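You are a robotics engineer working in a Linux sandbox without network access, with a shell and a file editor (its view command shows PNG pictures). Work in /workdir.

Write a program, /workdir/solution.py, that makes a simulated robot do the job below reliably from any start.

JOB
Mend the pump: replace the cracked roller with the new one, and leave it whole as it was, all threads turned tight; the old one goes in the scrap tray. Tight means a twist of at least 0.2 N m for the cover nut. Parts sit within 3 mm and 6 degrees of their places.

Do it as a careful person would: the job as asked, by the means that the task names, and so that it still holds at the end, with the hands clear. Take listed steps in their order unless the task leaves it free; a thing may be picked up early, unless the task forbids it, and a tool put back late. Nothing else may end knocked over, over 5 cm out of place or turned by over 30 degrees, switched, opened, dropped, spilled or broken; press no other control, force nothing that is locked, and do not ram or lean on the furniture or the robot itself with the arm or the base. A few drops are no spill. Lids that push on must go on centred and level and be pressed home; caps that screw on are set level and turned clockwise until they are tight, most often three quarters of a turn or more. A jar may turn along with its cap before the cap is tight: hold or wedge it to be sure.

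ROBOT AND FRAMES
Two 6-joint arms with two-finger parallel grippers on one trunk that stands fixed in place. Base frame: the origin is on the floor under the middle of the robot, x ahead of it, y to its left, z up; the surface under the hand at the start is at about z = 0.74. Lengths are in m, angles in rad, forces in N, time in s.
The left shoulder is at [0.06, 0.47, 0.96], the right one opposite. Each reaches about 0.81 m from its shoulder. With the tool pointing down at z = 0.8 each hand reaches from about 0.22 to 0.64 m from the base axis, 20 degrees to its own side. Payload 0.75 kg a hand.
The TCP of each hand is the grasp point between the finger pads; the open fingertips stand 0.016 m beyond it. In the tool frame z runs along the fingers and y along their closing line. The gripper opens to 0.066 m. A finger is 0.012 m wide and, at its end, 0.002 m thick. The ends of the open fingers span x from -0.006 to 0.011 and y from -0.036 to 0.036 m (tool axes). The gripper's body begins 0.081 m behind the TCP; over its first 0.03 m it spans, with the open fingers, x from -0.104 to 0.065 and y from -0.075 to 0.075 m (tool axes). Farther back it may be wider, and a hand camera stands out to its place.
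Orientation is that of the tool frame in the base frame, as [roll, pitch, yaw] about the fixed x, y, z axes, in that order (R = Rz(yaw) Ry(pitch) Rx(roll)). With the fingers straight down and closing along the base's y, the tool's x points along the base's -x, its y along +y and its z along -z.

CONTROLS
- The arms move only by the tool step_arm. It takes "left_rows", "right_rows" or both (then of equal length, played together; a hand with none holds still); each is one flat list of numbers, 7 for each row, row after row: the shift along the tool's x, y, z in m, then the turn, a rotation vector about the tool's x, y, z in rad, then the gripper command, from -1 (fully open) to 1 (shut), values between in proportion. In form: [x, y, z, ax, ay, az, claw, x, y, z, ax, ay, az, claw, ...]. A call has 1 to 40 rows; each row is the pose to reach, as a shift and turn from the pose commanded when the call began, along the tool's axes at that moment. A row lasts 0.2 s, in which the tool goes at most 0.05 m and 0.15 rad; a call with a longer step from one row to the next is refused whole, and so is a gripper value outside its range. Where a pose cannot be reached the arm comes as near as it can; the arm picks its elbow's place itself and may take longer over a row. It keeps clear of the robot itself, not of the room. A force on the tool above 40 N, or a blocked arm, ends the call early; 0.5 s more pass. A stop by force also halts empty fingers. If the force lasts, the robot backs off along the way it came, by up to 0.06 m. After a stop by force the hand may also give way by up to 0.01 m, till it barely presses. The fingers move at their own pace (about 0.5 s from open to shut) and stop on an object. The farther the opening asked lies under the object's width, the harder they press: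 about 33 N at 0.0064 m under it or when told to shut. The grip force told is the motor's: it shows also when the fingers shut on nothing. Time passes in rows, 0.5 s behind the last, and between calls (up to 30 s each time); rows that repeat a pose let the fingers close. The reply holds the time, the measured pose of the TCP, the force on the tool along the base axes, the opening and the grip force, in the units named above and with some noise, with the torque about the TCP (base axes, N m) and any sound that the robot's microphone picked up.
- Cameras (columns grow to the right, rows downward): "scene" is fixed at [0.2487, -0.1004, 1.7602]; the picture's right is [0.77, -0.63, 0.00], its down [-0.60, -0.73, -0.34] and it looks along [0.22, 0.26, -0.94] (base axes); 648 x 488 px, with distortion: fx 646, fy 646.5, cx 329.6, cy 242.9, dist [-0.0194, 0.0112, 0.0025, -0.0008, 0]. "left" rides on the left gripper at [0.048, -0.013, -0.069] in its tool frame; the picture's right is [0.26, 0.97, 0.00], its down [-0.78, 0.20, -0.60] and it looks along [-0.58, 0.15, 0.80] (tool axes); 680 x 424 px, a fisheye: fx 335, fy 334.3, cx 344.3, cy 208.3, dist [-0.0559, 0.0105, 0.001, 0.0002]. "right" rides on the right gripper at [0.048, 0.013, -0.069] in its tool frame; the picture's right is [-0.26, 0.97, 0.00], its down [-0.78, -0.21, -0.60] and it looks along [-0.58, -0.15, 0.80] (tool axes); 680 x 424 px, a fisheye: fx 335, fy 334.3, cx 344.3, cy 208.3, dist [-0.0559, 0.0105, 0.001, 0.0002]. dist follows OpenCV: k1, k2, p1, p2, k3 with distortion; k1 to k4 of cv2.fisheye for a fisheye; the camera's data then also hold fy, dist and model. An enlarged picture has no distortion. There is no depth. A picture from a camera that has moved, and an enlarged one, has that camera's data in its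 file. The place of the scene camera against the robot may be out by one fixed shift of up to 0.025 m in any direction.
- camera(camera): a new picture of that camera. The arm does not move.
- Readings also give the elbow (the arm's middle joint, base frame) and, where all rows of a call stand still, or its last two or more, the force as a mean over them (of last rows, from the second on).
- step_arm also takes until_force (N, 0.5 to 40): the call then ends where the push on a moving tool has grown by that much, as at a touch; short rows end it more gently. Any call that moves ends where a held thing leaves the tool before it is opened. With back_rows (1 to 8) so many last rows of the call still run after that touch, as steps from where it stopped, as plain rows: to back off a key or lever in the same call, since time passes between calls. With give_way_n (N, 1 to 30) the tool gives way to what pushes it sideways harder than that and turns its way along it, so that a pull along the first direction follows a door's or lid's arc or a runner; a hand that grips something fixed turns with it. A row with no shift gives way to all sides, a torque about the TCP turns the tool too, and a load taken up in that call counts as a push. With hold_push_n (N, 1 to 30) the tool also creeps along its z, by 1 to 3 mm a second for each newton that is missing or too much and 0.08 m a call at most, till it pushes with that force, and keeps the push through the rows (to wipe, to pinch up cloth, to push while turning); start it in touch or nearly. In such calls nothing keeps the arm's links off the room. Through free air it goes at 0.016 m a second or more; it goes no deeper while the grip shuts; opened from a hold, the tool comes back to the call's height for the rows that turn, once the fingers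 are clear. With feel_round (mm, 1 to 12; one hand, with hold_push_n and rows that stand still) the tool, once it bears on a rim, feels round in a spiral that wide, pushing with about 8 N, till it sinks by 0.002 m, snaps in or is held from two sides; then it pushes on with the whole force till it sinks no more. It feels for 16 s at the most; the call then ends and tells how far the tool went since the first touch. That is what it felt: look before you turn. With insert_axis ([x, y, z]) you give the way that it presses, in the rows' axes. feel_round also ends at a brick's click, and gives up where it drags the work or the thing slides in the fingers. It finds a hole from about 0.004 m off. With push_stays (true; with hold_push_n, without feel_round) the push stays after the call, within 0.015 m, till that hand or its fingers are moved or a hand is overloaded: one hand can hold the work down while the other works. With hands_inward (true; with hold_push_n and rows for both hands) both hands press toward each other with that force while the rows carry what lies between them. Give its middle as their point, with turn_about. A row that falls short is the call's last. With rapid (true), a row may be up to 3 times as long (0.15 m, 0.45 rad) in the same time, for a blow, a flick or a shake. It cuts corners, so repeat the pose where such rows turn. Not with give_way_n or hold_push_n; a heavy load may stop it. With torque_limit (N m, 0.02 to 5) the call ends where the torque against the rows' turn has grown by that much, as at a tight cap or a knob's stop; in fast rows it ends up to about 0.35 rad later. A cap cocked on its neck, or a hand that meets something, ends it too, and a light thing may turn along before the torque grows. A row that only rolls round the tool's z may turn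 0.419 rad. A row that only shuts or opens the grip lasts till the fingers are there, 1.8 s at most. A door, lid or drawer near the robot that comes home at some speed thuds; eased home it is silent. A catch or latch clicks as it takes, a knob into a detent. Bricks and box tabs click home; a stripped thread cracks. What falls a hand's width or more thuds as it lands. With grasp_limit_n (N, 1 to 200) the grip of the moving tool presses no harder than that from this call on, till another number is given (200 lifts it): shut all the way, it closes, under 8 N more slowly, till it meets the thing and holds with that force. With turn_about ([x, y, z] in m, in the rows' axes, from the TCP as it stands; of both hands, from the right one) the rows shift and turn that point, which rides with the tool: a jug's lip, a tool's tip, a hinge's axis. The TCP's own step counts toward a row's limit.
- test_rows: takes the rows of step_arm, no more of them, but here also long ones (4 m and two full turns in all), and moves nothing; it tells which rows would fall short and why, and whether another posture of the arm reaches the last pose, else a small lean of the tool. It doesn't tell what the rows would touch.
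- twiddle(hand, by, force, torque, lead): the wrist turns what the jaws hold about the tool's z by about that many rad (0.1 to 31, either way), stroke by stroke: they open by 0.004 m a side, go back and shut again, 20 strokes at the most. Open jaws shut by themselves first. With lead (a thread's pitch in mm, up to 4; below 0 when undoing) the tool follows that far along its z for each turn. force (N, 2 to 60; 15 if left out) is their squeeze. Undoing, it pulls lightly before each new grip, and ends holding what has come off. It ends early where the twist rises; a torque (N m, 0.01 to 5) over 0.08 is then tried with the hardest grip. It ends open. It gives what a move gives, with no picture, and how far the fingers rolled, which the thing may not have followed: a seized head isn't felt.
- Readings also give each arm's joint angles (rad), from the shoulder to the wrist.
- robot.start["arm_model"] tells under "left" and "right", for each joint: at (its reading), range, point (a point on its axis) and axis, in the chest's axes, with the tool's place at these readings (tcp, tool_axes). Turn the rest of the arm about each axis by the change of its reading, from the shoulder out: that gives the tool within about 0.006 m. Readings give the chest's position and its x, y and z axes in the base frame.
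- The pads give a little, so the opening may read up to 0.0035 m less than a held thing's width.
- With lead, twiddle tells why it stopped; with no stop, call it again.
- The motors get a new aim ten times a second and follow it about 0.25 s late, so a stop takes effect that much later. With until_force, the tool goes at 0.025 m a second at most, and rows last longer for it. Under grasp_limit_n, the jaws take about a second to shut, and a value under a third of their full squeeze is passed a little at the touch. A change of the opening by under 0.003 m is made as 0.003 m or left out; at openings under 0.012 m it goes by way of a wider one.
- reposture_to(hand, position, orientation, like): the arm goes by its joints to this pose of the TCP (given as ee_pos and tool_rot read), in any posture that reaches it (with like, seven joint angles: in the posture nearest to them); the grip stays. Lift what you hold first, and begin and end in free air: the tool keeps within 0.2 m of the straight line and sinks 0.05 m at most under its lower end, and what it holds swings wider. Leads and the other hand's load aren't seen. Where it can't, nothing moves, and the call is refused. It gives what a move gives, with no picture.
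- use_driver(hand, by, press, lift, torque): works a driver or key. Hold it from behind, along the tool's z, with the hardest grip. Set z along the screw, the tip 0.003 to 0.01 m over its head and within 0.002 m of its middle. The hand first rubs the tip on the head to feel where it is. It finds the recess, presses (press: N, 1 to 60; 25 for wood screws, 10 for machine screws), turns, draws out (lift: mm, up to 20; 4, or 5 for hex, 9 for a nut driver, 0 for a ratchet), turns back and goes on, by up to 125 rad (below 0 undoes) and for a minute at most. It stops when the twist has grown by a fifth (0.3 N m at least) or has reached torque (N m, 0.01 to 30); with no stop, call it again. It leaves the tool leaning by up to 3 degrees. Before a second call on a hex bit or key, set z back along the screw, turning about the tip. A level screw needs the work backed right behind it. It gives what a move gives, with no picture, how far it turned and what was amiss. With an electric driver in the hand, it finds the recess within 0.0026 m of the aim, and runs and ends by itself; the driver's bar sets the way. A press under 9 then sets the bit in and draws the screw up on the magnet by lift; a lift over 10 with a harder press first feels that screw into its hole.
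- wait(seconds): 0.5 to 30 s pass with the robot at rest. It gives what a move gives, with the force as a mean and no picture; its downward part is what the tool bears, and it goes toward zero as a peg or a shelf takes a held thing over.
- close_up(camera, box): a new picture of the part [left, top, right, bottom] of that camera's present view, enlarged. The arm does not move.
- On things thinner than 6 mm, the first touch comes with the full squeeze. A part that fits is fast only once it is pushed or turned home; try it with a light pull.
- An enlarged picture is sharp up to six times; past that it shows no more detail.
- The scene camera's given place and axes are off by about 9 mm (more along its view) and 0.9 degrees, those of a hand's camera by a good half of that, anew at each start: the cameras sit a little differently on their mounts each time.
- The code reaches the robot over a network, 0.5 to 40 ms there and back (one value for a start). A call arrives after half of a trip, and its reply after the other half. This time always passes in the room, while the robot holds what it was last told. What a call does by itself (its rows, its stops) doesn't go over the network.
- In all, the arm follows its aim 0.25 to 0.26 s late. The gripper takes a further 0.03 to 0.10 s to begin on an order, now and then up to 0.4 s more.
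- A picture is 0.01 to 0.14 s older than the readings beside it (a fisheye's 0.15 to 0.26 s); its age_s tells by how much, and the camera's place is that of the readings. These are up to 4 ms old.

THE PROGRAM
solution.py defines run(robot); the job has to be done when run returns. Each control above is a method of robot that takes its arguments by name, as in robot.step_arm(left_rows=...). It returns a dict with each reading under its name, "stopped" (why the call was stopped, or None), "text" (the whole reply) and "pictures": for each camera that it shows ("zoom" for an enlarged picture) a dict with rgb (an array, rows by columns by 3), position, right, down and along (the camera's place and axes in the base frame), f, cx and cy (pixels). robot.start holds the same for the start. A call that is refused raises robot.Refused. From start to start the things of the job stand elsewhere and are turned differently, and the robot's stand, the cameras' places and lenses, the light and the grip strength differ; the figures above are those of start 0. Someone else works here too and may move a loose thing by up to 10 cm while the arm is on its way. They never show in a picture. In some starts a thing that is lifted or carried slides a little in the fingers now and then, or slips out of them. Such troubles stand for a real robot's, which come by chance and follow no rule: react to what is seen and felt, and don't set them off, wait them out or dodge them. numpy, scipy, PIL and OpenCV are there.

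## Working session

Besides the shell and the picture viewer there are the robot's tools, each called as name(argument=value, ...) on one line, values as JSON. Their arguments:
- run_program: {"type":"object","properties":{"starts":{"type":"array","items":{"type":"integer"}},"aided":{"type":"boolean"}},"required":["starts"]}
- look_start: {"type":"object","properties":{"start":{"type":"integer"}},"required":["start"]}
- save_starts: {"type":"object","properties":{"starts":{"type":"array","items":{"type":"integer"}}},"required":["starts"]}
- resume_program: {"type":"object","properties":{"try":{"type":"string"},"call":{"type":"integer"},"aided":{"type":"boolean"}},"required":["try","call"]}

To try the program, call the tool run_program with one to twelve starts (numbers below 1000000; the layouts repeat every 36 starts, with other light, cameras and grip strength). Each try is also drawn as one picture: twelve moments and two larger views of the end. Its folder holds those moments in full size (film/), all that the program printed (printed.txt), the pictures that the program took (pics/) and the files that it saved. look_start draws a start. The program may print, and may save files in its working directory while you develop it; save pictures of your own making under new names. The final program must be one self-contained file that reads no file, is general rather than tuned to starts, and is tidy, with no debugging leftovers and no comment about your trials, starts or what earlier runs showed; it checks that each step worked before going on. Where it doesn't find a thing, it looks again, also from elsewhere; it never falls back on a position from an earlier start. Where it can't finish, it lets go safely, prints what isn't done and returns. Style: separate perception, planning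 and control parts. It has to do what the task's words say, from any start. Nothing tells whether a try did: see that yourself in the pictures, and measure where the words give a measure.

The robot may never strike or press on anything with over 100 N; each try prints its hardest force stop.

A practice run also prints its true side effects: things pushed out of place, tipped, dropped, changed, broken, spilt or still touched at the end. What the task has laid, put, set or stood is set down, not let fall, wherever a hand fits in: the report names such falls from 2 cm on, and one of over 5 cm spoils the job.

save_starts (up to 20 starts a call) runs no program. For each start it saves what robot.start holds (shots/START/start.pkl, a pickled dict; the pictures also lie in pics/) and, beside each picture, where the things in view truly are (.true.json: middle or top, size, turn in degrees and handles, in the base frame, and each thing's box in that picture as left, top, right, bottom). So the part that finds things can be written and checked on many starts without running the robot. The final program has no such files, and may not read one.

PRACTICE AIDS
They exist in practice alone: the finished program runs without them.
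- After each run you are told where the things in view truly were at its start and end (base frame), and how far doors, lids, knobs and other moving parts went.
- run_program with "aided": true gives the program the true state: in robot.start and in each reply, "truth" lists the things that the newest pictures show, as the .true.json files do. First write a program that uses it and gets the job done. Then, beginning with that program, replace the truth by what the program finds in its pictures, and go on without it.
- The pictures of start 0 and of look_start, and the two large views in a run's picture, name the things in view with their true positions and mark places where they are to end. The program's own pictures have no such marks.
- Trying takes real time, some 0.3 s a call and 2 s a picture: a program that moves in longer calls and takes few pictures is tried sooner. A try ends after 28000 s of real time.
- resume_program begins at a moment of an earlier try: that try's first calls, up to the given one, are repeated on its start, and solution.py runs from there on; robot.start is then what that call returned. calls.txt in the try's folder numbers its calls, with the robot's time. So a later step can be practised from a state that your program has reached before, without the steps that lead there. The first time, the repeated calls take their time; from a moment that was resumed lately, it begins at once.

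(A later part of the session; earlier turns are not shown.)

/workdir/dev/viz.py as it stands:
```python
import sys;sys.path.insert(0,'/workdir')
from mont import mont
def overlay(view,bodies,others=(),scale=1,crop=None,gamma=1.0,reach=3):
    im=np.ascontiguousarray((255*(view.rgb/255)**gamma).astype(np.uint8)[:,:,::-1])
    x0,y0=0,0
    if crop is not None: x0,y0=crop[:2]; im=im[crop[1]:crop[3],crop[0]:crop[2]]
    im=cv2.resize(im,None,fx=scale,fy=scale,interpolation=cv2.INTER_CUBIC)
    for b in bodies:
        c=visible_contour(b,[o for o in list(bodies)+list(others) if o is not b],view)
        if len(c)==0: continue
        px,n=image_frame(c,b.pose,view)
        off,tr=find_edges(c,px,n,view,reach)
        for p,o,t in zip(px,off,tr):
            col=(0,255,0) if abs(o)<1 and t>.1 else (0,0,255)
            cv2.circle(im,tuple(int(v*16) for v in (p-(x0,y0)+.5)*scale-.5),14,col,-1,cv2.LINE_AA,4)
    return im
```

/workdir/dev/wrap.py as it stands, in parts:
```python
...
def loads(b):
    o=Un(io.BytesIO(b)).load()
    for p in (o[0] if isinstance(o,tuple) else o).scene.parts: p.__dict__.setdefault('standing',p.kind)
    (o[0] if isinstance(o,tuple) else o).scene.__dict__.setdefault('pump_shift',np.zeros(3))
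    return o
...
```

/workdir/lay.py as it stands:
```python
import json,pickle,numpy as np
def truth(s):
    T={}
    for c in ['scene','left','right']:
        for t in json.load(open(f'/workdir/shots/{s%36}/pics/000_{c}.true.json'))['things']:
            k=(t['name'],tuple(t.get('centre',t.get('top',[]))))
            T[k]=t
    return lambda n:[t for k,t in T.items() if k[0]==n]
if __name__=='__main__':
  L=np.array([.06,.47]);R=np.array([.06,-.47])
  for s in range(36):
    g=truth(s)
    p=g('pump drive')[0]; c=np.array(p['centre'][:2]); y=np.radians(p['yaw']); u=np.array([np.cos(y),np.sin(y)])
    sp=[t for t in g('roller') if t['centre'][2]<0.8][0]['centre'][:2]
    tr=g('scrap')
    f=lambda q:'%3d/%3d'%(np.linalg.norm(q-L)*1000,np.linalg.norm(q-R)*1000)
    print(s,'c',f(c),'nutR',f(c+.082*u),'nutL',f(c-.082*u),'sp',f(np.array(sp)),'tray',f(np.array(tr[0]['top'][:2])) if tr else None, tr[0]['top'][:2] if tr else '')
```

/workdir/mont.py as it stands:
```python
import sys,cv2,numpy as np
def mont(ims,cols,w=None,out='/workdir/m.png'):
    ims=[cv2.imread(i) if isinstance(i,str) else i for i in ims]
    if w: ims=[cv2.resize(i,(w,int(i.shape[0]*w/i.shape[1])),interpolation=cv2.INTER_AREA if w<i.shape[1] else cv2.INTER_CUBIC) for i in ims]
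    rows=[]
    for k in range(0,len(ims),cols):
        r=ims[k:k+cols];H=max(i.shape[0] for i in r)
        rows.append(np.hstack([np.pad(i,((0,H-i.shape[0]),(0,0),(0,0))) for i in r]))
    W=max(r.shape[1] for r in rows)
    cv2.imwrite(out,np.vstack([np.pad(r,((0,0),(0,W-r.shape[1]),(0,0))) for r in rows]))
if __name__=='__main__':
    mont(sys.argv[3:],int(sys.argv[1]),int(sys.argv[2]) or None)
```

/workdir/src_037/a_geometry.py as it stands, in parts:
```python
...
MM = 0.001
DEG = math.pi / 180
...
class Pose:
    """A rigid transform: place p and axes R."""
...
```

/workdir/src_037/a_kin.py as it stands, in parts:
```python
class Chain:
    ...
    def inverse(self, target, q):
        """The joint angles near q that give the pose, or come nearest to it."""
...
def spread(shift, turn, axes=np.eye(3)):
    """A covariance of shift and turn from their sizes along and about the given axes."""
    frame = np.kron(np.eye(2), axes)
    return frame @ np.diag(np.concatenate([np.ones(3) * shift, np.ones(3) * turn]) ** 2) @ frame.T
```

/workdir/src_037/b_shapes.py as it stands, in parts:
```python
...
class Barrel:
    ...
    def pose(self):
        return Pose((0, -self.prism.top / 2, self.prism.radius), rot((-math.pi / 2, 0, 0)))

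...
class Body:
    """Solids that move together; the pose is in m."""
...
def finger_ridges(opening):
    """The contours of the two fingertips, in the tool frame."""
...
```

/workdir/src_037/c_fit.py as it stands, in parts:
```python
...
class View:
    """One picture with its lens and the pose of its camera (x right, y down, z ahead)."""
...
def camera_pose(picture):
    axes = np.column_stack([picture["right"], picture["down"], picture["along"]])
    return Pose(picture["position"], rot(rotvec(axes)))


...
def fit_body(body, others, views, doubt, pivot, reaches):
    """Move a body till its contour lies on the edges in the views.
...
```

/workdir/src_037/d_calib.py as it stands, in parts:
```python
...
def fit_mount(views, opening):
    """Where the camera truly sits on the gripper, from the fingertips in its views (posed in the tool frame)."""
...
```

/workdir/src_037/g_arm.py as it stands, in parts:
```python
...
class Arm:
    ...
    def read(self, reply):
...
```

```bash
cd /workdir; sed -n '1,/STEP 6/p' runs/041_start161/log.txt | cut -c1-170 | grep -v "v off" | head -130; grep -h mount runs/04*/log.txt | tr '\n' ' '
```

```text
STEP 0 find the pump, the new roller and the scrap tray t=0.0
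> search new roller scrap tray t=3
 mount 0.84
 mount 0.82
 mount 0.81
 mount 0.81
 mount 0.81
 mount 0.81
 ['stopped', 'text', 'taken', 'truth', 'pictures']
 # look 1 False 2 0.38/221 d[  7.1   7.5 -37.5] [ 4.8 11.7 -4.1]
 # look 2 True 1 0.90/701 d[ 0.1 -5.9 -7.9] [ 0.5 -0.3 -2.7]
  . fit new roller 0.99/169 d[ 0.4  2.1 -0.1] [-0.   0.1  0. ]
  . fit new roller 0.41/57 d[-9.6 -4.5  0.1] [ 0. -0.  0.]
 = see_on_bench new roller -> True TRUE [183. -22.   0.] y-99 t0 | est [182.  -23.3  -0.1] y91 t0.1
  . fit scrap tray 1.00/198 d[  0.5 -18.   -1.7] [  0.3  -0.  -10.1]
  . fit scrap tray 0.99/196 d[ -2.6 -38.4  -1.3] [  0.3  -0.  -10.1]
  . fit scrap tray 1.00/198 d[ 19.  -12.8  -4.8] [ 1.  -0.3 40.6]
  . fit scrap tray 0.26/52 d[-12.4 -28.3  -1.4] [ 0.4  0.2 -1.5]
  . fit scrap tray 0.44/88 d[  8.2 -17.9   0.3] [ 0.   0.  -9.5]
 = see_on_bench scrap tray -> True 
 # look 3 True 1 0.83/193 d[21.6 -3.   0.4] [0.  0.5 0. ]
 # look 4 True 1 0.85/476 d[0.  1.1 1. ] [-0.1 -0.1 -0.2]
STEP 1 bring the pump within reach t=53.4
= tow -> None
= tow -> None
= tow -> None
STEP 2 take off the right cover nut t=53.4
> unscrew right cover nut t=53
 # look 5 True 1 0.90/178 d[ 2.2 -2.6 -0.8] [ 0.2 -0.1  0. ]
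   # look 6 True 1 0.91/150 d[ 0.  0. -0.] [ 0.  -0.   0.1]
   . fit right cover nut 0.99/73 d[-0.   0.1  0.2] [-0.1  0.  -0. ]
  = offset_from_seat right cover nut -> [-0.1 -0.   0.2] TRUE [ 82.   1. 100.] y0 t0 | est [ 82.   0. 100.] y0 t0.0
 = nut_height right cover nut -> 0.0002 TRUE [ 82.   1. 100.] y0 t0 | est [ 82.    0.  100.2] y0 t0.0
 ~ settle 7s [ 0.5  0.8 -0.4] [ 0.2 -0.1  0. ]
   # look 7 True 1 0.86/139 d[-0.8 -1.3  0.2] [ 0.  -0.  -0.3]
   . fit right cover nut 0.97/66 d[0.  0.  1.1] [0. 0. 0.]
  = offset_from_seat right cover nut -> [-0.   0.   1.3] TRUE [ 81.   1. 101.] y63 t0 | est [ 82.    0.  100.2] y0 t0.0
 = nut_height right cover nut -> 0.0013 TRUE [ 81.   1. 101.] y63 t0 | est [ 82.   -0.  101.3] y0 t0.0
   # look 8 True 1 0.92/154 d[-0.8 -0.7  0. ] [ 0.2 -0.1  0.2]
   . fit right cover nut 1.00/72 d[0.1 0.2 1.4] [-0.1 -0.1 -0. ]
  = offset_from_seat right cover nut -> [-0.2  0.1  2.7] TRUE [ 82.   1. 102.] y166 t0 | est [ 82.    0.  101.3] y0 t0.0
 = nut_height right cover nut -> 0.0027 TRUE [ 82.   1. 102.] y166 t0 | est [ 82.    0.  102.7] y0 t0.0
   # look 9 True 1 0.91/156 d[-0.5 -0.6  0. ] [ 0.2 -0.1 -0.3]
   . fit right cover nut 1.00/69 d[0.1 0.1 1.2] [-0.1 -0.1 -0. ]
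  = offset_from_seat right cover nut -> [-0.1  0.1  3.9] TRUE [ 82.   1. 104.] y-84 t0 | est [ 82.    0.  102.7] y0 t0.0
 = nut_height right cover nut -> 0.0039 TRUE [ 82.   1. 104.] y-84 t0 | est [ 82.    0.  103.9] y0 t0.0
   # look 10 True 1 0.88/155 d[-0.1 -0.4  0.2] [ 0.2 -0.1  0.1]
   . fit right cover nut 0.99/68 d[0.1 0.4 1.6] [-0.1 -0.  -0. ]
  = offset_from_seat right cover nut -> [-0.4  0.1  5.5] TRUE [ 82.   1. 105.] y22 t0 | est [ 82.    0.  103.9] y0 t0.0
 = nut_height right cover nut -> 0.0055 TRUE [ 82.   1. 105.] y22 t0 | est [ 82.    0.  105.5] y0 t0.0
   # look 11 True 1 0.89/156 d[ 0.1 -0.4 -0. ] [ 0.1 -0.1  0.2]
   . fit right cover nut 0.97/68 d[ 0.3 -0.1  0.8] [-0.1 -0.1 -0. ]
  = offset_from_seat right cover nut -> [0.1 0.4 6.2] TRUE [ 82.  -1. 106.] y127 t0 | est [ 82.    0.  105.5] y0 t0.0
 = nut_height right cover nut -> 0.0060 TRUE [ 82.  -1. 106.] y127 t0 | est [ 82.   0. 106.] y0 t0.0
> take_from_pump right cover nut t=193
 # look 12 True 1 0.91/166 d[ 0.8  0.6 -0.3] [ 0.  -0.   0.4]
 # look 13 True 1 0.89/154 d[ 0.1  0.6 -0.1] [ 0. -0.  0.]
 ~ settle 4s [ 0.  -0.7  0.8] [-0.1 -0.1 -0.1]
 = hold right cover nut -> None TRUE [ 82.   0. 106.] y131 t0 | est [ 82.   -2.3 106. ] y0 t0.0
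 > draw_off right cover nut t=212
> park right cover nut t=216
  = parking cover -> [327.  459.  740.2] TRUE [-0. -1. 94.] y0 t0 | est [-0.  0. 95.] y0 t0.0
 = parking right cover nut None -> [309.  243.  740.2] TRUE [ 82.  -1. 123.] y131 t0 | est [ 81.9  -2.5 123. ] y0 t0.1
 > set_down right cover nut [308.  242.5 763.5] t=216
 # look 14 False 2 0.50/34 d[-3.  -1.1  0. ] [-0.  -0.  -0.1]
  . fit right cover nut 0.94/90 d[ 1.4 -2.6  0.6] [-0.  0. -0.]
 = see_on_bench right cover nut -> True TRUE [  40. -122.    0.] y63 t0 | est [  42.3 -125.5    0.7] y-67 t0.0
STEP 3 take off the left cover nut t=233.6
> unscrew left cover nut t=234
 # look 15 True 1 0.85/396 d[-0.6  0.4  0.1] [-0.1 -0.1 -0.1]
   # look 16 True 1 0.95/298 d[-0.3  0.5  0.1] [-0.1  0.1  0. ]
   . fit left cover nut 0.95/41 d[-0.   0.4 -0.1] [-0.  0.  0.]
  = offset_from_seat left cover nut -> [-0.4 -0.  -0.1] TRUE [-82.   1. 100.] y0 t0 | est [-82.  -0. 100.] y0 t0.0
 = nut_height left cover nut -> 0.0000 TRUE [-82.   1. 100.] y0 t0 | est [-82.  -0. 100.] y0 t0.0
 ~ settle 5s [0.3 0.6 0.3] [ 0.1 -0.2  0.1]
   # look 17 True 1 0.87/269 d[-1.5 -0.7  0.3] [-0.1  0.  -0.5]
   . fit left cover nut 0.97/39 d[ 0.2 -0.   1.4] [-0. -0.  0.]
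  = offset_from_seat left cover nut -> [0.  0.2 1.4] TRUE [-82.   1. 101.] y83 t0 | est [-82.   0. 100.] y0 t0.0
 = nut_height left cover nut -> 0.0014 TRUE [-82.   1. 101.] y83 t0 | est [-82.    0.  101.4] y0 t0.0
   # look 18 True 1 0.89/275 d[ 0.5 -0.3  0.4] [-0.1 -0.   0.2]
   . fit left cover nut 1.00/38 d[0.1 0.2 1.2] [-0.  -0.1  0. ]
  = offset_from_seat left cover nut -> [-0.2  0.2  2.5] TRUE [-82.  -1. 102.] y171 t0 | est [-82.   -0.  101.4] y0 t0.0
 = nut_height left cover nut -> 0.0025 TRUE [-82.  -1. 102.] y171 t0 | est [-82.    0.  102.5] y0 t0.0
   # look 19 True 1 0.87/271 d[0.2 0.2 0.1] [-0.1 -0.  -0.4]
   . fit left cover nut 0.97/35 d[0.1 0.2 1.5] [-0. -0.  0.]
  = offset_from_seat left cover nut -> [-0.2  0.2  4. ] TRUE [-82.  -1. 104.] y-93 t0 | est [-82.   -0.  102.5] y0 t0.0
 = nut_height left cover nut -> 0.0040 TRUE [-82.  -1. 104.] y-93 t0 | est [-82.  -0. 104.] y0 t0.0
   # look 20 True 1 0.90/280 d[0.2 0.7 0.3] [-0.   0.  -0.1]
   . fit left cover nut 1.00/38 d[0.1 0.2 1.3] [-0.  -0.1  0. ]
  = offset_from_seat left cover nut -> [-0.2  0.1  5.3] TRUE [-82.  -1. 105.] y4 t0 | est [-82.   0. 104.] y0 t0.0
 = nut_height left cover nut -> 0.0053 TRUE [-82.  -1. 105.] y4 t0 | est [-82.    0.  105.3] y0 t0.0
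 ~ settle 4s [-0.7  0.2  0.2] [-0.  -0.   0.1]
   # look 21 True 1 0.90/283 d[0.4 0.  0. ] [-0.   0.   0.1]
   . fit left cover nut 0.94/32 d[0.2 0.  0.9] [-0. -0.  0.]
  = offset_from_seat left cover nut -> [0.  0.2 6.2] TRUE [-82.   0. 106.] y101 t0 | est [-82.    0.  105.3] y0 t0.0
 = nut_height left cover nut -> 0.0060 TRUE [-82.   0. 106.] y101 t0 | est [-82.   0. 106.] y0 t0.0
   # look 22 True 1 0.91/289 d[1.2 0.2 0.3] [-0.1 -0.  -0.7]
   . fit left cover nut 1.00/39 d[-0.1  0.2  0.3] [-0. -0.  0.]
  = offset_from_seat left cover nut -> [-0.2 -0.1  6.3] TRUE [-82.   0. 106.] y-149 t0 | est [-82.  -0. 106.] y0 t0.0
 = nut_height left cover nut -> 0.0060 TRUE [-82.   0. 106.] y-149 t0 | est [-82.  -0. 106.] y0 t0.0
> take_from_pump left cover nut t=405
 # look 23 True 1 0.82/384 d[ 1.5  1.  -0.2] [-0.   0.2  0.2]
 # look 24 True 1 0.85/297 d[-0.   0.3  0.3] [-0.1  0.   0. ]
 = hold left cover nut -> None TRUE [-82.   1. 106.] y-149 t0 | est [-82.   -1.4 106. ] y0 t0.0
 > draw_off left cover nut t=422
> park left cover nut t=424
  = parking cover -> [309.   18.  742.3] TRUE [ 1.  1. 94.] y0 t0 | est [-0.  0. 95.] y0 t0.0
 = parking left cover nut None -> [309.  333.  742.3] TRUE [-82.   2. 121.] y-149 t0 | est [-82.2  -0.5 120.4] y0 t0.3
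 > set_down left cover nut [308.9 333.1 765.6] t=424
 # look 25 True 1 0.85/76 d[-1.4  3.2 -0.1] [0.1 0.1 0.3]
  . fit left cover nut 1.00/96 d[ 1.8 -0.1 -0.8] [-0. -0.  0.]
 = see_on_bench left cover nut -> True TRUE [ -45. -126.    0.] y-36 t0 | est [ -45.5 -126.7   -0.8] y112 t0.0
STEP 4 take off the cover t=442.4
> take_from_pump cover t=442
 # look 26 True 1 0.88/295 d[ 0.2 -1.5 -0. ] [-0.  -0.  -0.4]
 # look 27 True 1 0.85/222 d[ 0.3 -0.2 -0.1] [-0.   0.  -0.1]
 ~ settle 4s [-0.2 -0.6  0.6] [-0.1 -0.1 -0. ]
 = hold cover -> None TRUE [ 1.  1. 96.] y0 t0 | est [ 0.  -0.7 95. ] y0 t0.0
 > draw_off cover t=460
> park cover t=465
 = parking cover None -> [309. 441. 744.] TRUE [  1.   2. 119.] y0 t0 | est [  0.4   0.1 119.1] y0 t0.3
 > set_down cover [309.1 441.3 827.7] t=465
 # look 28 True 1 0.99/117 d[-0.7  3.  -0.3] [ 0.  -0.  -0.4]
  . fit cover 0.99/125 d[-1.8  1.9 -0.1] [ 0.   0.  -1.1]
 = see_on_bench cover -> True TRUE [-152. -127.   -0.] y134 t0 | est [-150.4 -131.8    0.2] y134 t0.0
STEP 5 take off the shaft cap t=480.8
> take_from_pump shaft cap t=481
 # look 29 True 1 0.98/375 d[-0.3  0.6  0.2] [-0.1 -0.1  0.6]
 # look 30 True 1 0.95/293 d[ 0.5  0.5 -0.2] [-0.1 -0.1 -0.1]
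 = hold shaft cap -> None TRUE [  0.   0. 133.] y0 t0 | est [  2.   0. 133.] y0 t0.0
 mount 0.96  mount 1.00  ! t=1016.7 stopped in row 3 (left hand): the torque grew by the amount asked; the commanded pose is now the measured one None False w 23.9 F [-1.   0.  -0.1]  ! t=1096.6 stopped in row 6 (left hand): the torque grew by the amount asked; the commanded pose is now the measured one None False w 24.2 F [-0.2 -1.5  0.3]  mount 0.99  mount 1.00  ! t=1066.8 stopped in row 3 (left hand): the torque grew by the amount asked; the commanded pose is now the measured one None False w 24.1 F [ 2.5 -2.1 -1. ]  ! t=1141.4 stopped in row 3 (left hand): the torque grew by the amount asked; the commanded pose is now the measured one None False w 24.1 F [ 1.6 -0.2  0.7]  mount 0.97  mount 1.00  ! t=1012.3 stopped in row 6 (left hand): the torque grew by the amount asked; the commanded pose is now the measured one None False w 24.4 F [ 4.  -3.2  4.3]  ! t=1092.7 stopped in row 3 (left hand): the torque grew by the amount asked; the commanded pose is now the measured one None False w 24.1 F [ 0.8 -0.4  0.7]  mount 0.96  mount 1.00  ! t=1073.7 stopped in row 3 (left hand): the torque grew by the amount asked; the commanded pose is now the measured one None False w 24.1 F [ 3.1 -3.3  4.8]  ! t=1164.4 stopped in row 3 (left hand): the torque grew by the amount asked; the commanded pose is now the measured one None False w 24.1 F [ 0.7 -0.1 -0.1]  mount 0.93  mount 1.00  ! t=1015.2 stopped in row 3 (left hand): the torque grew by the amount asked; the commanded pose is now the measured one None False w 23.9 F [ 0.6 -1.4 -0.8]  ! t=1097.2 stopped in row 3 (left hand): the torque grew by the amount asked; the commanded pose is now the measured one None False w 24.2 F [ 0.5 -0.5  1.6]  mount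 1.00  mount 1.00  mount 0.48  mount 0.51  mount 0.51  mount 0.62  mount 0.69  mount 1.00  ! t=1413.5 stopped in row 6 (left hand): the torque grew by the amount asked; the commanded pose is now the measured one None False w 24.1 F [ 4.3 -5.4  5.8]  ! t=1475.4 stopped in row 6 (left hand): the torque grew by the amount asked; the commanded pose is now the measured one None False w 24.1 F [ 0.8 -0.6  2. ]  mount 0.93  mount 1.00  ! t=977.9 stopped in row 3 (left hand): the torque grew by the amount asked; the commanded pose is now the measured one None False w 24.2 F [ 0.2 -0.1  0.1]  ! t=1051.8 stopped in row 6 (left hand): the torque grew by the amount asked; the commanded pose is now the measured one None False w 24.5 F [ 3.9 -0.6 -0.6]  mount 0.96  mount 1.00  mount 0.89  mount 0.99  ! t=1306.7 stopped in row 3 (left hand): the torque grew by the amount asked; the commanded pose is now the measured one None False w 23.9 F [ 2.1 -2.3  3.6]  ! t=1396.2 stopped in row 3 (left hand): the torque grew by the amount asked; the commanded pose is now the measured one None False w 24.1 F [ 0.2 -1.   0. ]  mount 0.98  mount 1.00  ! t=1091.4 stopped in row 3 (left hand): the torque grew by the amount asked; the commanded pose is now the measured one None False w 24.2 F [ 0.1  0.7 -0.7]  ! t=1173.8 stopped in row 3 (left hand): the torque grew by the amount asked; the commanded pose is now the measured one None False w 24.2 F [0.3 0.  0.7]  mount 0.84  mount 0.82  mount 0.81  mount 0.81  mount 0.81  mount 0.81  mount 1.00  mount 1.00  ! t=1100.6 stopped in row 4 (left hand): the torque grew by the amount asked; the commanded pose is now the measured one None False w 24.0 F [-2.2  2.1 -0.2]  ! t=1192.2 stopped in row 3 (left hand): the torque grew by the amount asked; the commanded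 pose is now the measured one None False w 24.3 F [-0.3  0.2 -0.6]  mount 1.00  mount 1.00  ! t=1058.1 stopped in row 4 (left hand): the torque grew by the amount asked; the commanded pose is now the measured one None False w 24.0 F [ 0.8 -1.3 -1.3]  ! t=1148.3 stopped in row 3 (left hand): the torque grew by the amount asked; the commanded pose is now the measured one None False w 24.0 F [0.8 0.4 0. ] 
```

```bash
cd /workdir; cat dev/off.py; ls runs/041_start161 runs/041_start161/pics | head -120 | tr '\n' ' '
```

```text
import glob,pickle,sys,os
for _f in sorted(glob.glob('/workdir/src/*.py'))+['/workdir/dev/viz.py','/workdir/dev/wrap.py']:
    exec(compile(open(_f).read(),_f,'exec'))
from lay import truth
LOGF=sys.stdout;DEV['record']=False
class Fake:
    Refused=KeyError
    def __init__(s,reply): s.start=s.reply=reply
    def camera(s,camera): return s.reply
def at_start(s):
    st=pickle.load(open(f'/workdir/shots/{s}/start.pkl','rb'));DEV['robot']=Fake(st);j=DEV['job']=Job(DEV['robot']);return j,st
def replay(run,n,look=True):
    d=pickle.load(open(glob.glob('/workdir/runs/%s*/look%03d.pkl'%(run,n))[0],'rb'));r=d['reply']
    for p in r['pictures'].values(): p['rgb']=cv2.imdecode(p['rgb'],-1)
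    DEV['robot']=Fake(r);j,aside,arm=loads(d['job']);DEV['job']=j
    if look: j.scene.look(arm,aside)
    return j,j.scene
def show(sc,scale=1,crop=None):
    H=sc.hiders();return overlay(sc.view,H[1:],H[:1],scale,crop)
runs/041_start161: calls.txt film film.png log.txt look001.pkl look002.pkl look003.pkl look004.pkl look005.pkl look006.pkl look007.pkl look008.pkl look009.pkl look010.pkl look011.pkl look012.pkl look013.pkl look014.pkl look015.pkl look016.pkl look017.pkl look018.pkl look019.pkl look020.pkl look021.pkl look022.pkl look023.pkl look024.pkl look025.pkl look026.pkl look027.pkl look028.pkl look029.pkl look030.pkl look031.pkl look032.pkl look033.pkl look034.pkl look035.pkl look036.pkl look037.pkl look038.pkl look039.pkl look040.pkl look041.pkl look042.pkl look043.pkl pics printed.txt sends.pkl solution.py step00.pkl step01.pkl step02.pkl step03.pkl step04.pkl step05.pkl step06.pkl  runs/041_start161/pics: 000_left.json 000_left.png 000_right.json 000_right.png 000_scene.json 000_scene.png 005_zoom.json 005_zoom.png 007_zoom.json 007_zoom.png 010_zoom.json 010_zoom.png 012_zoom.json 012_zoom.png 015_zoom.json 015_zoom.png 018_zoom.json 018_zoom.png 020_left.json 020_left.png 023_left.json 023_left.png 026_left.json 026_left.png 029_left.json 029_left.png 034_left.json 034_left.png 038_left.json 038_left.png 054_left.json 054_left.png 062_left.json 062_left.png 068_left.json 068_left.png 076_left.json 076_left.png 083_left.json 083_left.png 088_left.json 088_left.png 097_left.json 097_left.png 117_left.json 117_left.png 123_left.json 123_left.png 125_left.json 125_left.png 139_left.json 139_left.png 147_left.json 147_left.png 156_left.json 156_left.png 164_left.json 164_left.png 172_left.json 
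```

```bash
cd /workdir/dev; cat viz.py; cat > t60.py <<'E'
import off,json
from off import *
from PIL import Image
off.LOGF=open('/dev/null','w')
d='/workdir/runs/041_start161/pics/'
print(json.load(open(d+'005_zoom.json')))
j=loads(open('/workdir/runs/041_start161/step01.pkl','rb').read())
m=j.scene.calibration.mounts['left'];print(m.p*1000,j.scene.calibration.state[:15]*1000)
for r in sorted(glob.glob('/workdir/runs/0[34][671]_start*')):
    if not os.path.exists(r+'/step06.pkl'): continue
    j=loads(open(r+'/step06.pkl','rb').read());m=j.scene.calibration.mounts['left'];print(r[-12:],m.p*1000,j.scene.calibration.state[9:15]*1000,'level %.1f'%(j.scene.level*1000))
E
python3 t60.py; cd ..; python3 mont.py 3 1500 runs/041_start161/pics/0*_zoom.png
```

```text
import sys;sys.path.insert(0,'/workdir')
from mont import mont
def overlay(view,bodies,others=(),scale=1,crop=None,gamma=1.0,reach=3):
    im=np.ascontiguousarray((255*(view.rgb/255)**gamma).astype(np.uint8)[:,:,::-1])
    x0,y0=0,0
    if crop is not None: x0,y0=crop[:2]; im=im[crop[1]:crop[3],crop[0]:crop[2]]
    im=cv2.resize(im,None,fx=scale,fy=scale,interpolation=cv2.INTER_CUBIC)
    for b in bodies:
        c=visible_contour(b,[o for o in list(bodies)+list(others) if o is not b],view)
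        if len(c)==0: continue
        px,n=image_frame(c,b.pose,view)
        off,tr=find_edges(c,px,n,view,reach)
        for p,o,t in zip(px,off,tr):
            col=(0,255,0) if abs(o)<1 and t>.1 else (0,0,255)
            cv2.circle(im,tuple(int(v*16) for v in (p-(x0,y0)+.5)*scale-.5),14,col,-1,cv2.LINE_AA,4)
    return im
{'position': [0.2221, 0.1577, 1.1145], 'right': [-0.253, 0.9674, 0.0164], 'down': [0.7799, 0.1939, 0.5951], 'along': [0.5725, 0.1633, -0.8035], 'f': 550.9, 'cx': 338.0, 'cy': 348.5, 'age_s': 0.232}
[ 53.4 -12.7 -69.7] [  0.5  12.4 -24.3   5.6  12.4  48.9  18.2  -0.2   0.4   0.1  -0.1  -0.   -0.3  -3.2  -3.5]
/036_start44 [ 44.8 -10.2 -68.5] [-0.2  0.   0.   5.6 -8.1 -1.3] level 749.7
/036_start47 [ 46.3 -11.2 -69.1] [ 0.   0.2  0.   1.8  3.  -4. ] level 748.6
/036_start48 [ 48.8 -11.3 -67.5] [-0.1 -0.1  0.  -2.3 -2.6 -8.3] level 752.3
/036_start50 [ 45.5 -10.7 -63. ] [-0.2 -0.   0.  -1.2 -0.5 -3.9] level 751.0
/036_start60 [ 44.9 -15.6 -68.8] [-0.1  0.1 -0.  -1.2 -2.3 -1.2] level 748.6
/036_start62 [ 38.5 -11.8 -62.6] [-0.2  0.1  0.  -4.2  0.9 -1.6] level 752.7
/036_start63 [ 49.6 -15.  -71.6] [-0.1  0.1 -0.  -0.2 -1.6 -2.4] level 749.3
/036_start64 [ 43.3  -9.5 -72.5] [-0.2  0.1  0.   1.5 -1.4  1.5] level 749.9
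/036_start65 [ 48.9 -12.5 -73.2] [-0.1  0.2 -0.   0.4 -4.6 -1.6] level 748.4
/036_start67 [ 42.5 -12.  -72.7] [-0.1 -0.  -0.   0.  -1.6  0.2] level 750.0
/036_start71 [ 53.1 -10.2 -73.6] [-0.1  0.2 -0.   3.5 -4.4  1.9] level 747.9
037_start114 [ 50.5  -9.  -73.1] [-0.   0.1 -0.  -2.7 -0.1 -0.5] level 749.4
037_start116 [ 48.  -16.4 -65.7] [-0.1  0.   0.   4.2 -2.6 -1.7] level 749.8
037_start119 [ 39.5 -11.  -62.5] [-0.1  0.2 -0.   2.2 -3.5 -3.8] level 749.0
037_start120 [ 43.3 -14.4 -65.9] [-0.1  0.2  0.  -5.3 -3.4 -7.8] level 751.5
037_start126 [ 42.6  -8.4 -64.6] [-0.1  0.2  0.   2.  -3.4 -0.8] level 750.2
037_start132 [ 47.3 -11.7 -59.3] [-0.1  0.1  0.   0.2  2.3 -1.3] level 748.9
037_start134 [ 51.5 -12.  -74.5] [-0.1 -0.  -0.  -1.5 -4.  -1.6] level 749.0
037_start136 [ 50.  -11.8 -66.4] [-0.1  0.  -0.   1.8 -2.9  1.8] level 750.1
037_start137 [ 53.7 -14.3 -73.6] [-0.2  0.2 -0.  -1.1 -4.1 -1.1] level 748.7
037_start143 [ 49.  -22.5 -77.2] [-0.1  0.1 -0.  -0.3 -4.   1.7] level 748.2
/037_start50 [ 45.5 -10.7 -63. ] [-0.2  0.   0.  -1.2  0.  -3.7] level 751.4
/037_start51 [ 47.3  -7.1 -72.4] [-0.1  0.1  0.   0.3 -1.5 -5.4] level 749.2
041_start147 [ 39.1 -10.9 -66.5] [-0.  -0.   0.   1.  -2.2 -2.4] level 750.3
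041_start148 [ 52.8 -15.4 -70. ] [-0.   0.1  0.   1.8  0.1  1.1] level 750.0
041_start151 [ 53.3 -15.5 -67.5] [-0.2  0.   0.  -2.4 -4.2  2.9] level 751.0
041_start153 [ 43.4  -8.9 -68.6] [-0.1  0.1 -0.   2.6 -0.5 -0.7] level 749.7
041_start154 [ 52.  -14.2 -64.5] [-0.   0.2 -0.   2.3 -2.8  2.3] level 749.4
041_start156 [ 44.9 -10.5 -64.1] [-0.1 -0.1  0.  -2.5 -1.5 -8.6] level 751.9
041_start157 [ 46.7 -17.1 -70.3] [-0.1 -0.2  0.   0.4 -1.8  1.7] level 749.8
041_start159 [ 49.1 -12.6 -71. ] [ 0.   0.2 -0.   5.1 -2.3 -4.8] level 748.6
041_start160 [ 45.   -9.7 -61.9] [-0.1  0.2 -0.  -1.9 -0.9  1.4] level 749.1
041_start161 [ 53.4 -12.7 -69.7] [ 0.7 -0.9 -0.   0.  -5.1 -3.6] level 743.7
041_start164 [ 46.7 -10.7 -73.9] [-0.1  0.1 -0.  -0.1 -3.   3.3] level 747.9
041_start165 [ 48.7 -13.8 -70.1] [-0.3  0.1  0.   1.4 -7.4 -2.9] level 751.1
```

View /workdir/m.png

```text
read_image /workdir/m.png failed: ret.returncode=1, ret.stderr=b'convert: the picture is 4500x3000 pixels; each side may be at most 4096\n'
```

```bash
cd /workdir; python3 mont.py 3 520 runs/041_start161/pics/0*_zoom.png
```

```text
(no output)
```

View /workdir/m.png

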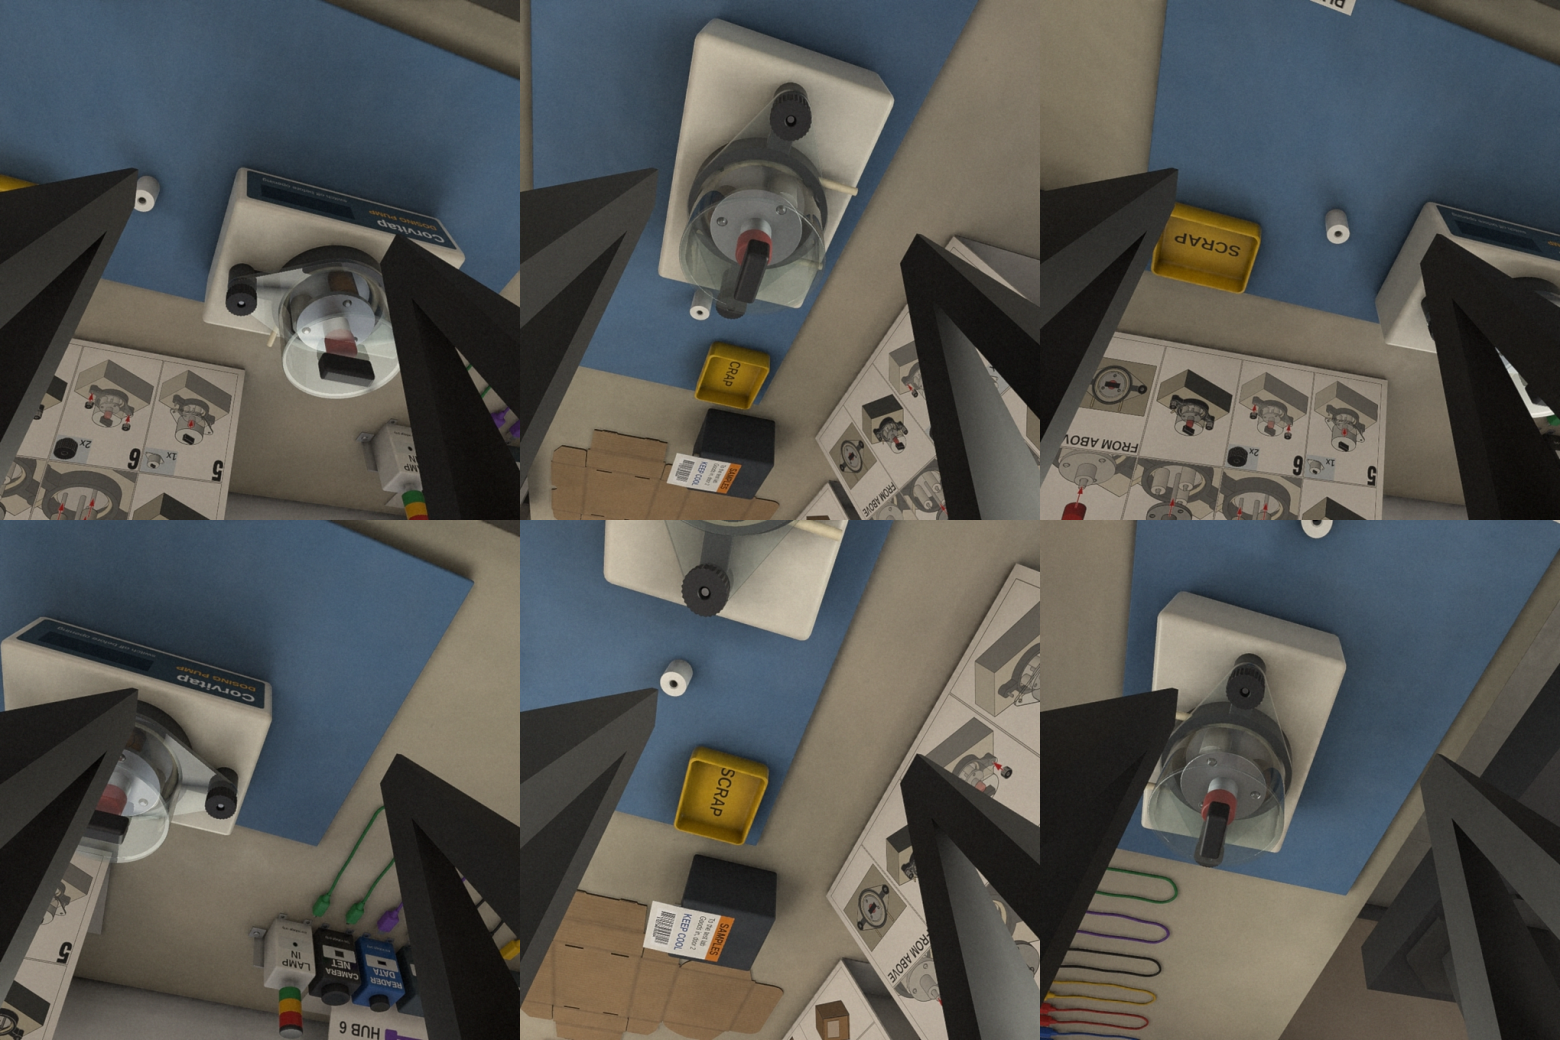

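```bash
cd /workdir/dev; cat > t61.py <<'E'
import off,json
from off import *
from PIL import Image
off.LOGF=open('/dev/null','w')
def zooms(run,side='left'):
    d=run+'/pics/'
    L=pickle.load(open(run+'/look001.pkl','rb'));r=L['reply']
    tool=Pose(r['left_ee_pos'],Rotation.from_euler('xyz',r['left_tool_rot']).as_matrix())
    cam=camera_pose(r['pictures']['left']);nominal=tool.inverse()@cam
    first=int(os.path.basename(sorted(glob.glob(d+'*_left.png'))[1])[:3])
    fs=[f for f in sorted(glob.glob(d+'*_zoom.png')) if int(os.path.basename(f)[:3])<first]
    ims=[np.array(Image.open(f).convert('RGB')) for f in fs];J=json.load(open(fs[-1][:-3]+'json'))
    j,aside,arm=loads(L['job'])
    return ims,J,nominal,r,arm
if __name__=='__main__':
    ims,J,nominal,r,arm=zooms('/workdir/runs/041_start161')
    print(nominal.p*1000,r['left_gripper_width'])
    v=View({**J,'rgb':np.max(ims,axis=0)},nominal)
    m,fit=fit_mount([v],.066);print(m.p*1000,fit.share,fit.count,fit.change)
    out=[overlay(v,[Body(finger_ridges(.066),fit.pose)]),overlay(v,[Body(finger_ridges(.066))])]
    res=[]
    for dx in range(-12,13,4):
      for dy in range(-12,13,4):
        for dz in (-8,0,8):
          f=fit_body(Body(finger_ridges(.066),Pose(v.pose.R@np.array([dx,dy,dz])*MM)),[],[v],spread(5*MM,.4*DEG),v.pose.p,(14,10,6,4,2,2))
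          res.append((f.count,f.share,dx,dy,dz,f))
    res.sort(key=lambda x:-x[0])
    for x in res[:5]: print(x[:5],(x[5].pose.inverse()@v.pose).p*1000)
    print(sum(x[1]>.95 for x in res),len(res))
    out.append(overlay(v,[Body(finger_ridges(.066),res[0][5].pose)]))
    cv2.imwrite('/workdir/m.png',np.hstack(out))
E
python3 t61.py
```

```text
[ 48.  -12.  -68.9] 0.066
[ 53.6 -12.6 -69.7] 0.8134328358208955 109 [-0.  0.  0. -0. -0. -0.]
(134, 1.0, 0, 0, 8) [ 55.2 -16.8 -76.2]
(134, 1.0, 0, 4, 8) [ 55.3 -16.8 -76.2]
(134, 1.0, 0, 8, 0) [ 55.3 -16.8 -76.2]
(134, 1.0, 0, 8, 8) [ 55.3 -16.8 -76.2]
(134, 1.0, 4, -4, 8) [ 55.2 -16.8 -76.3]
9 147
```

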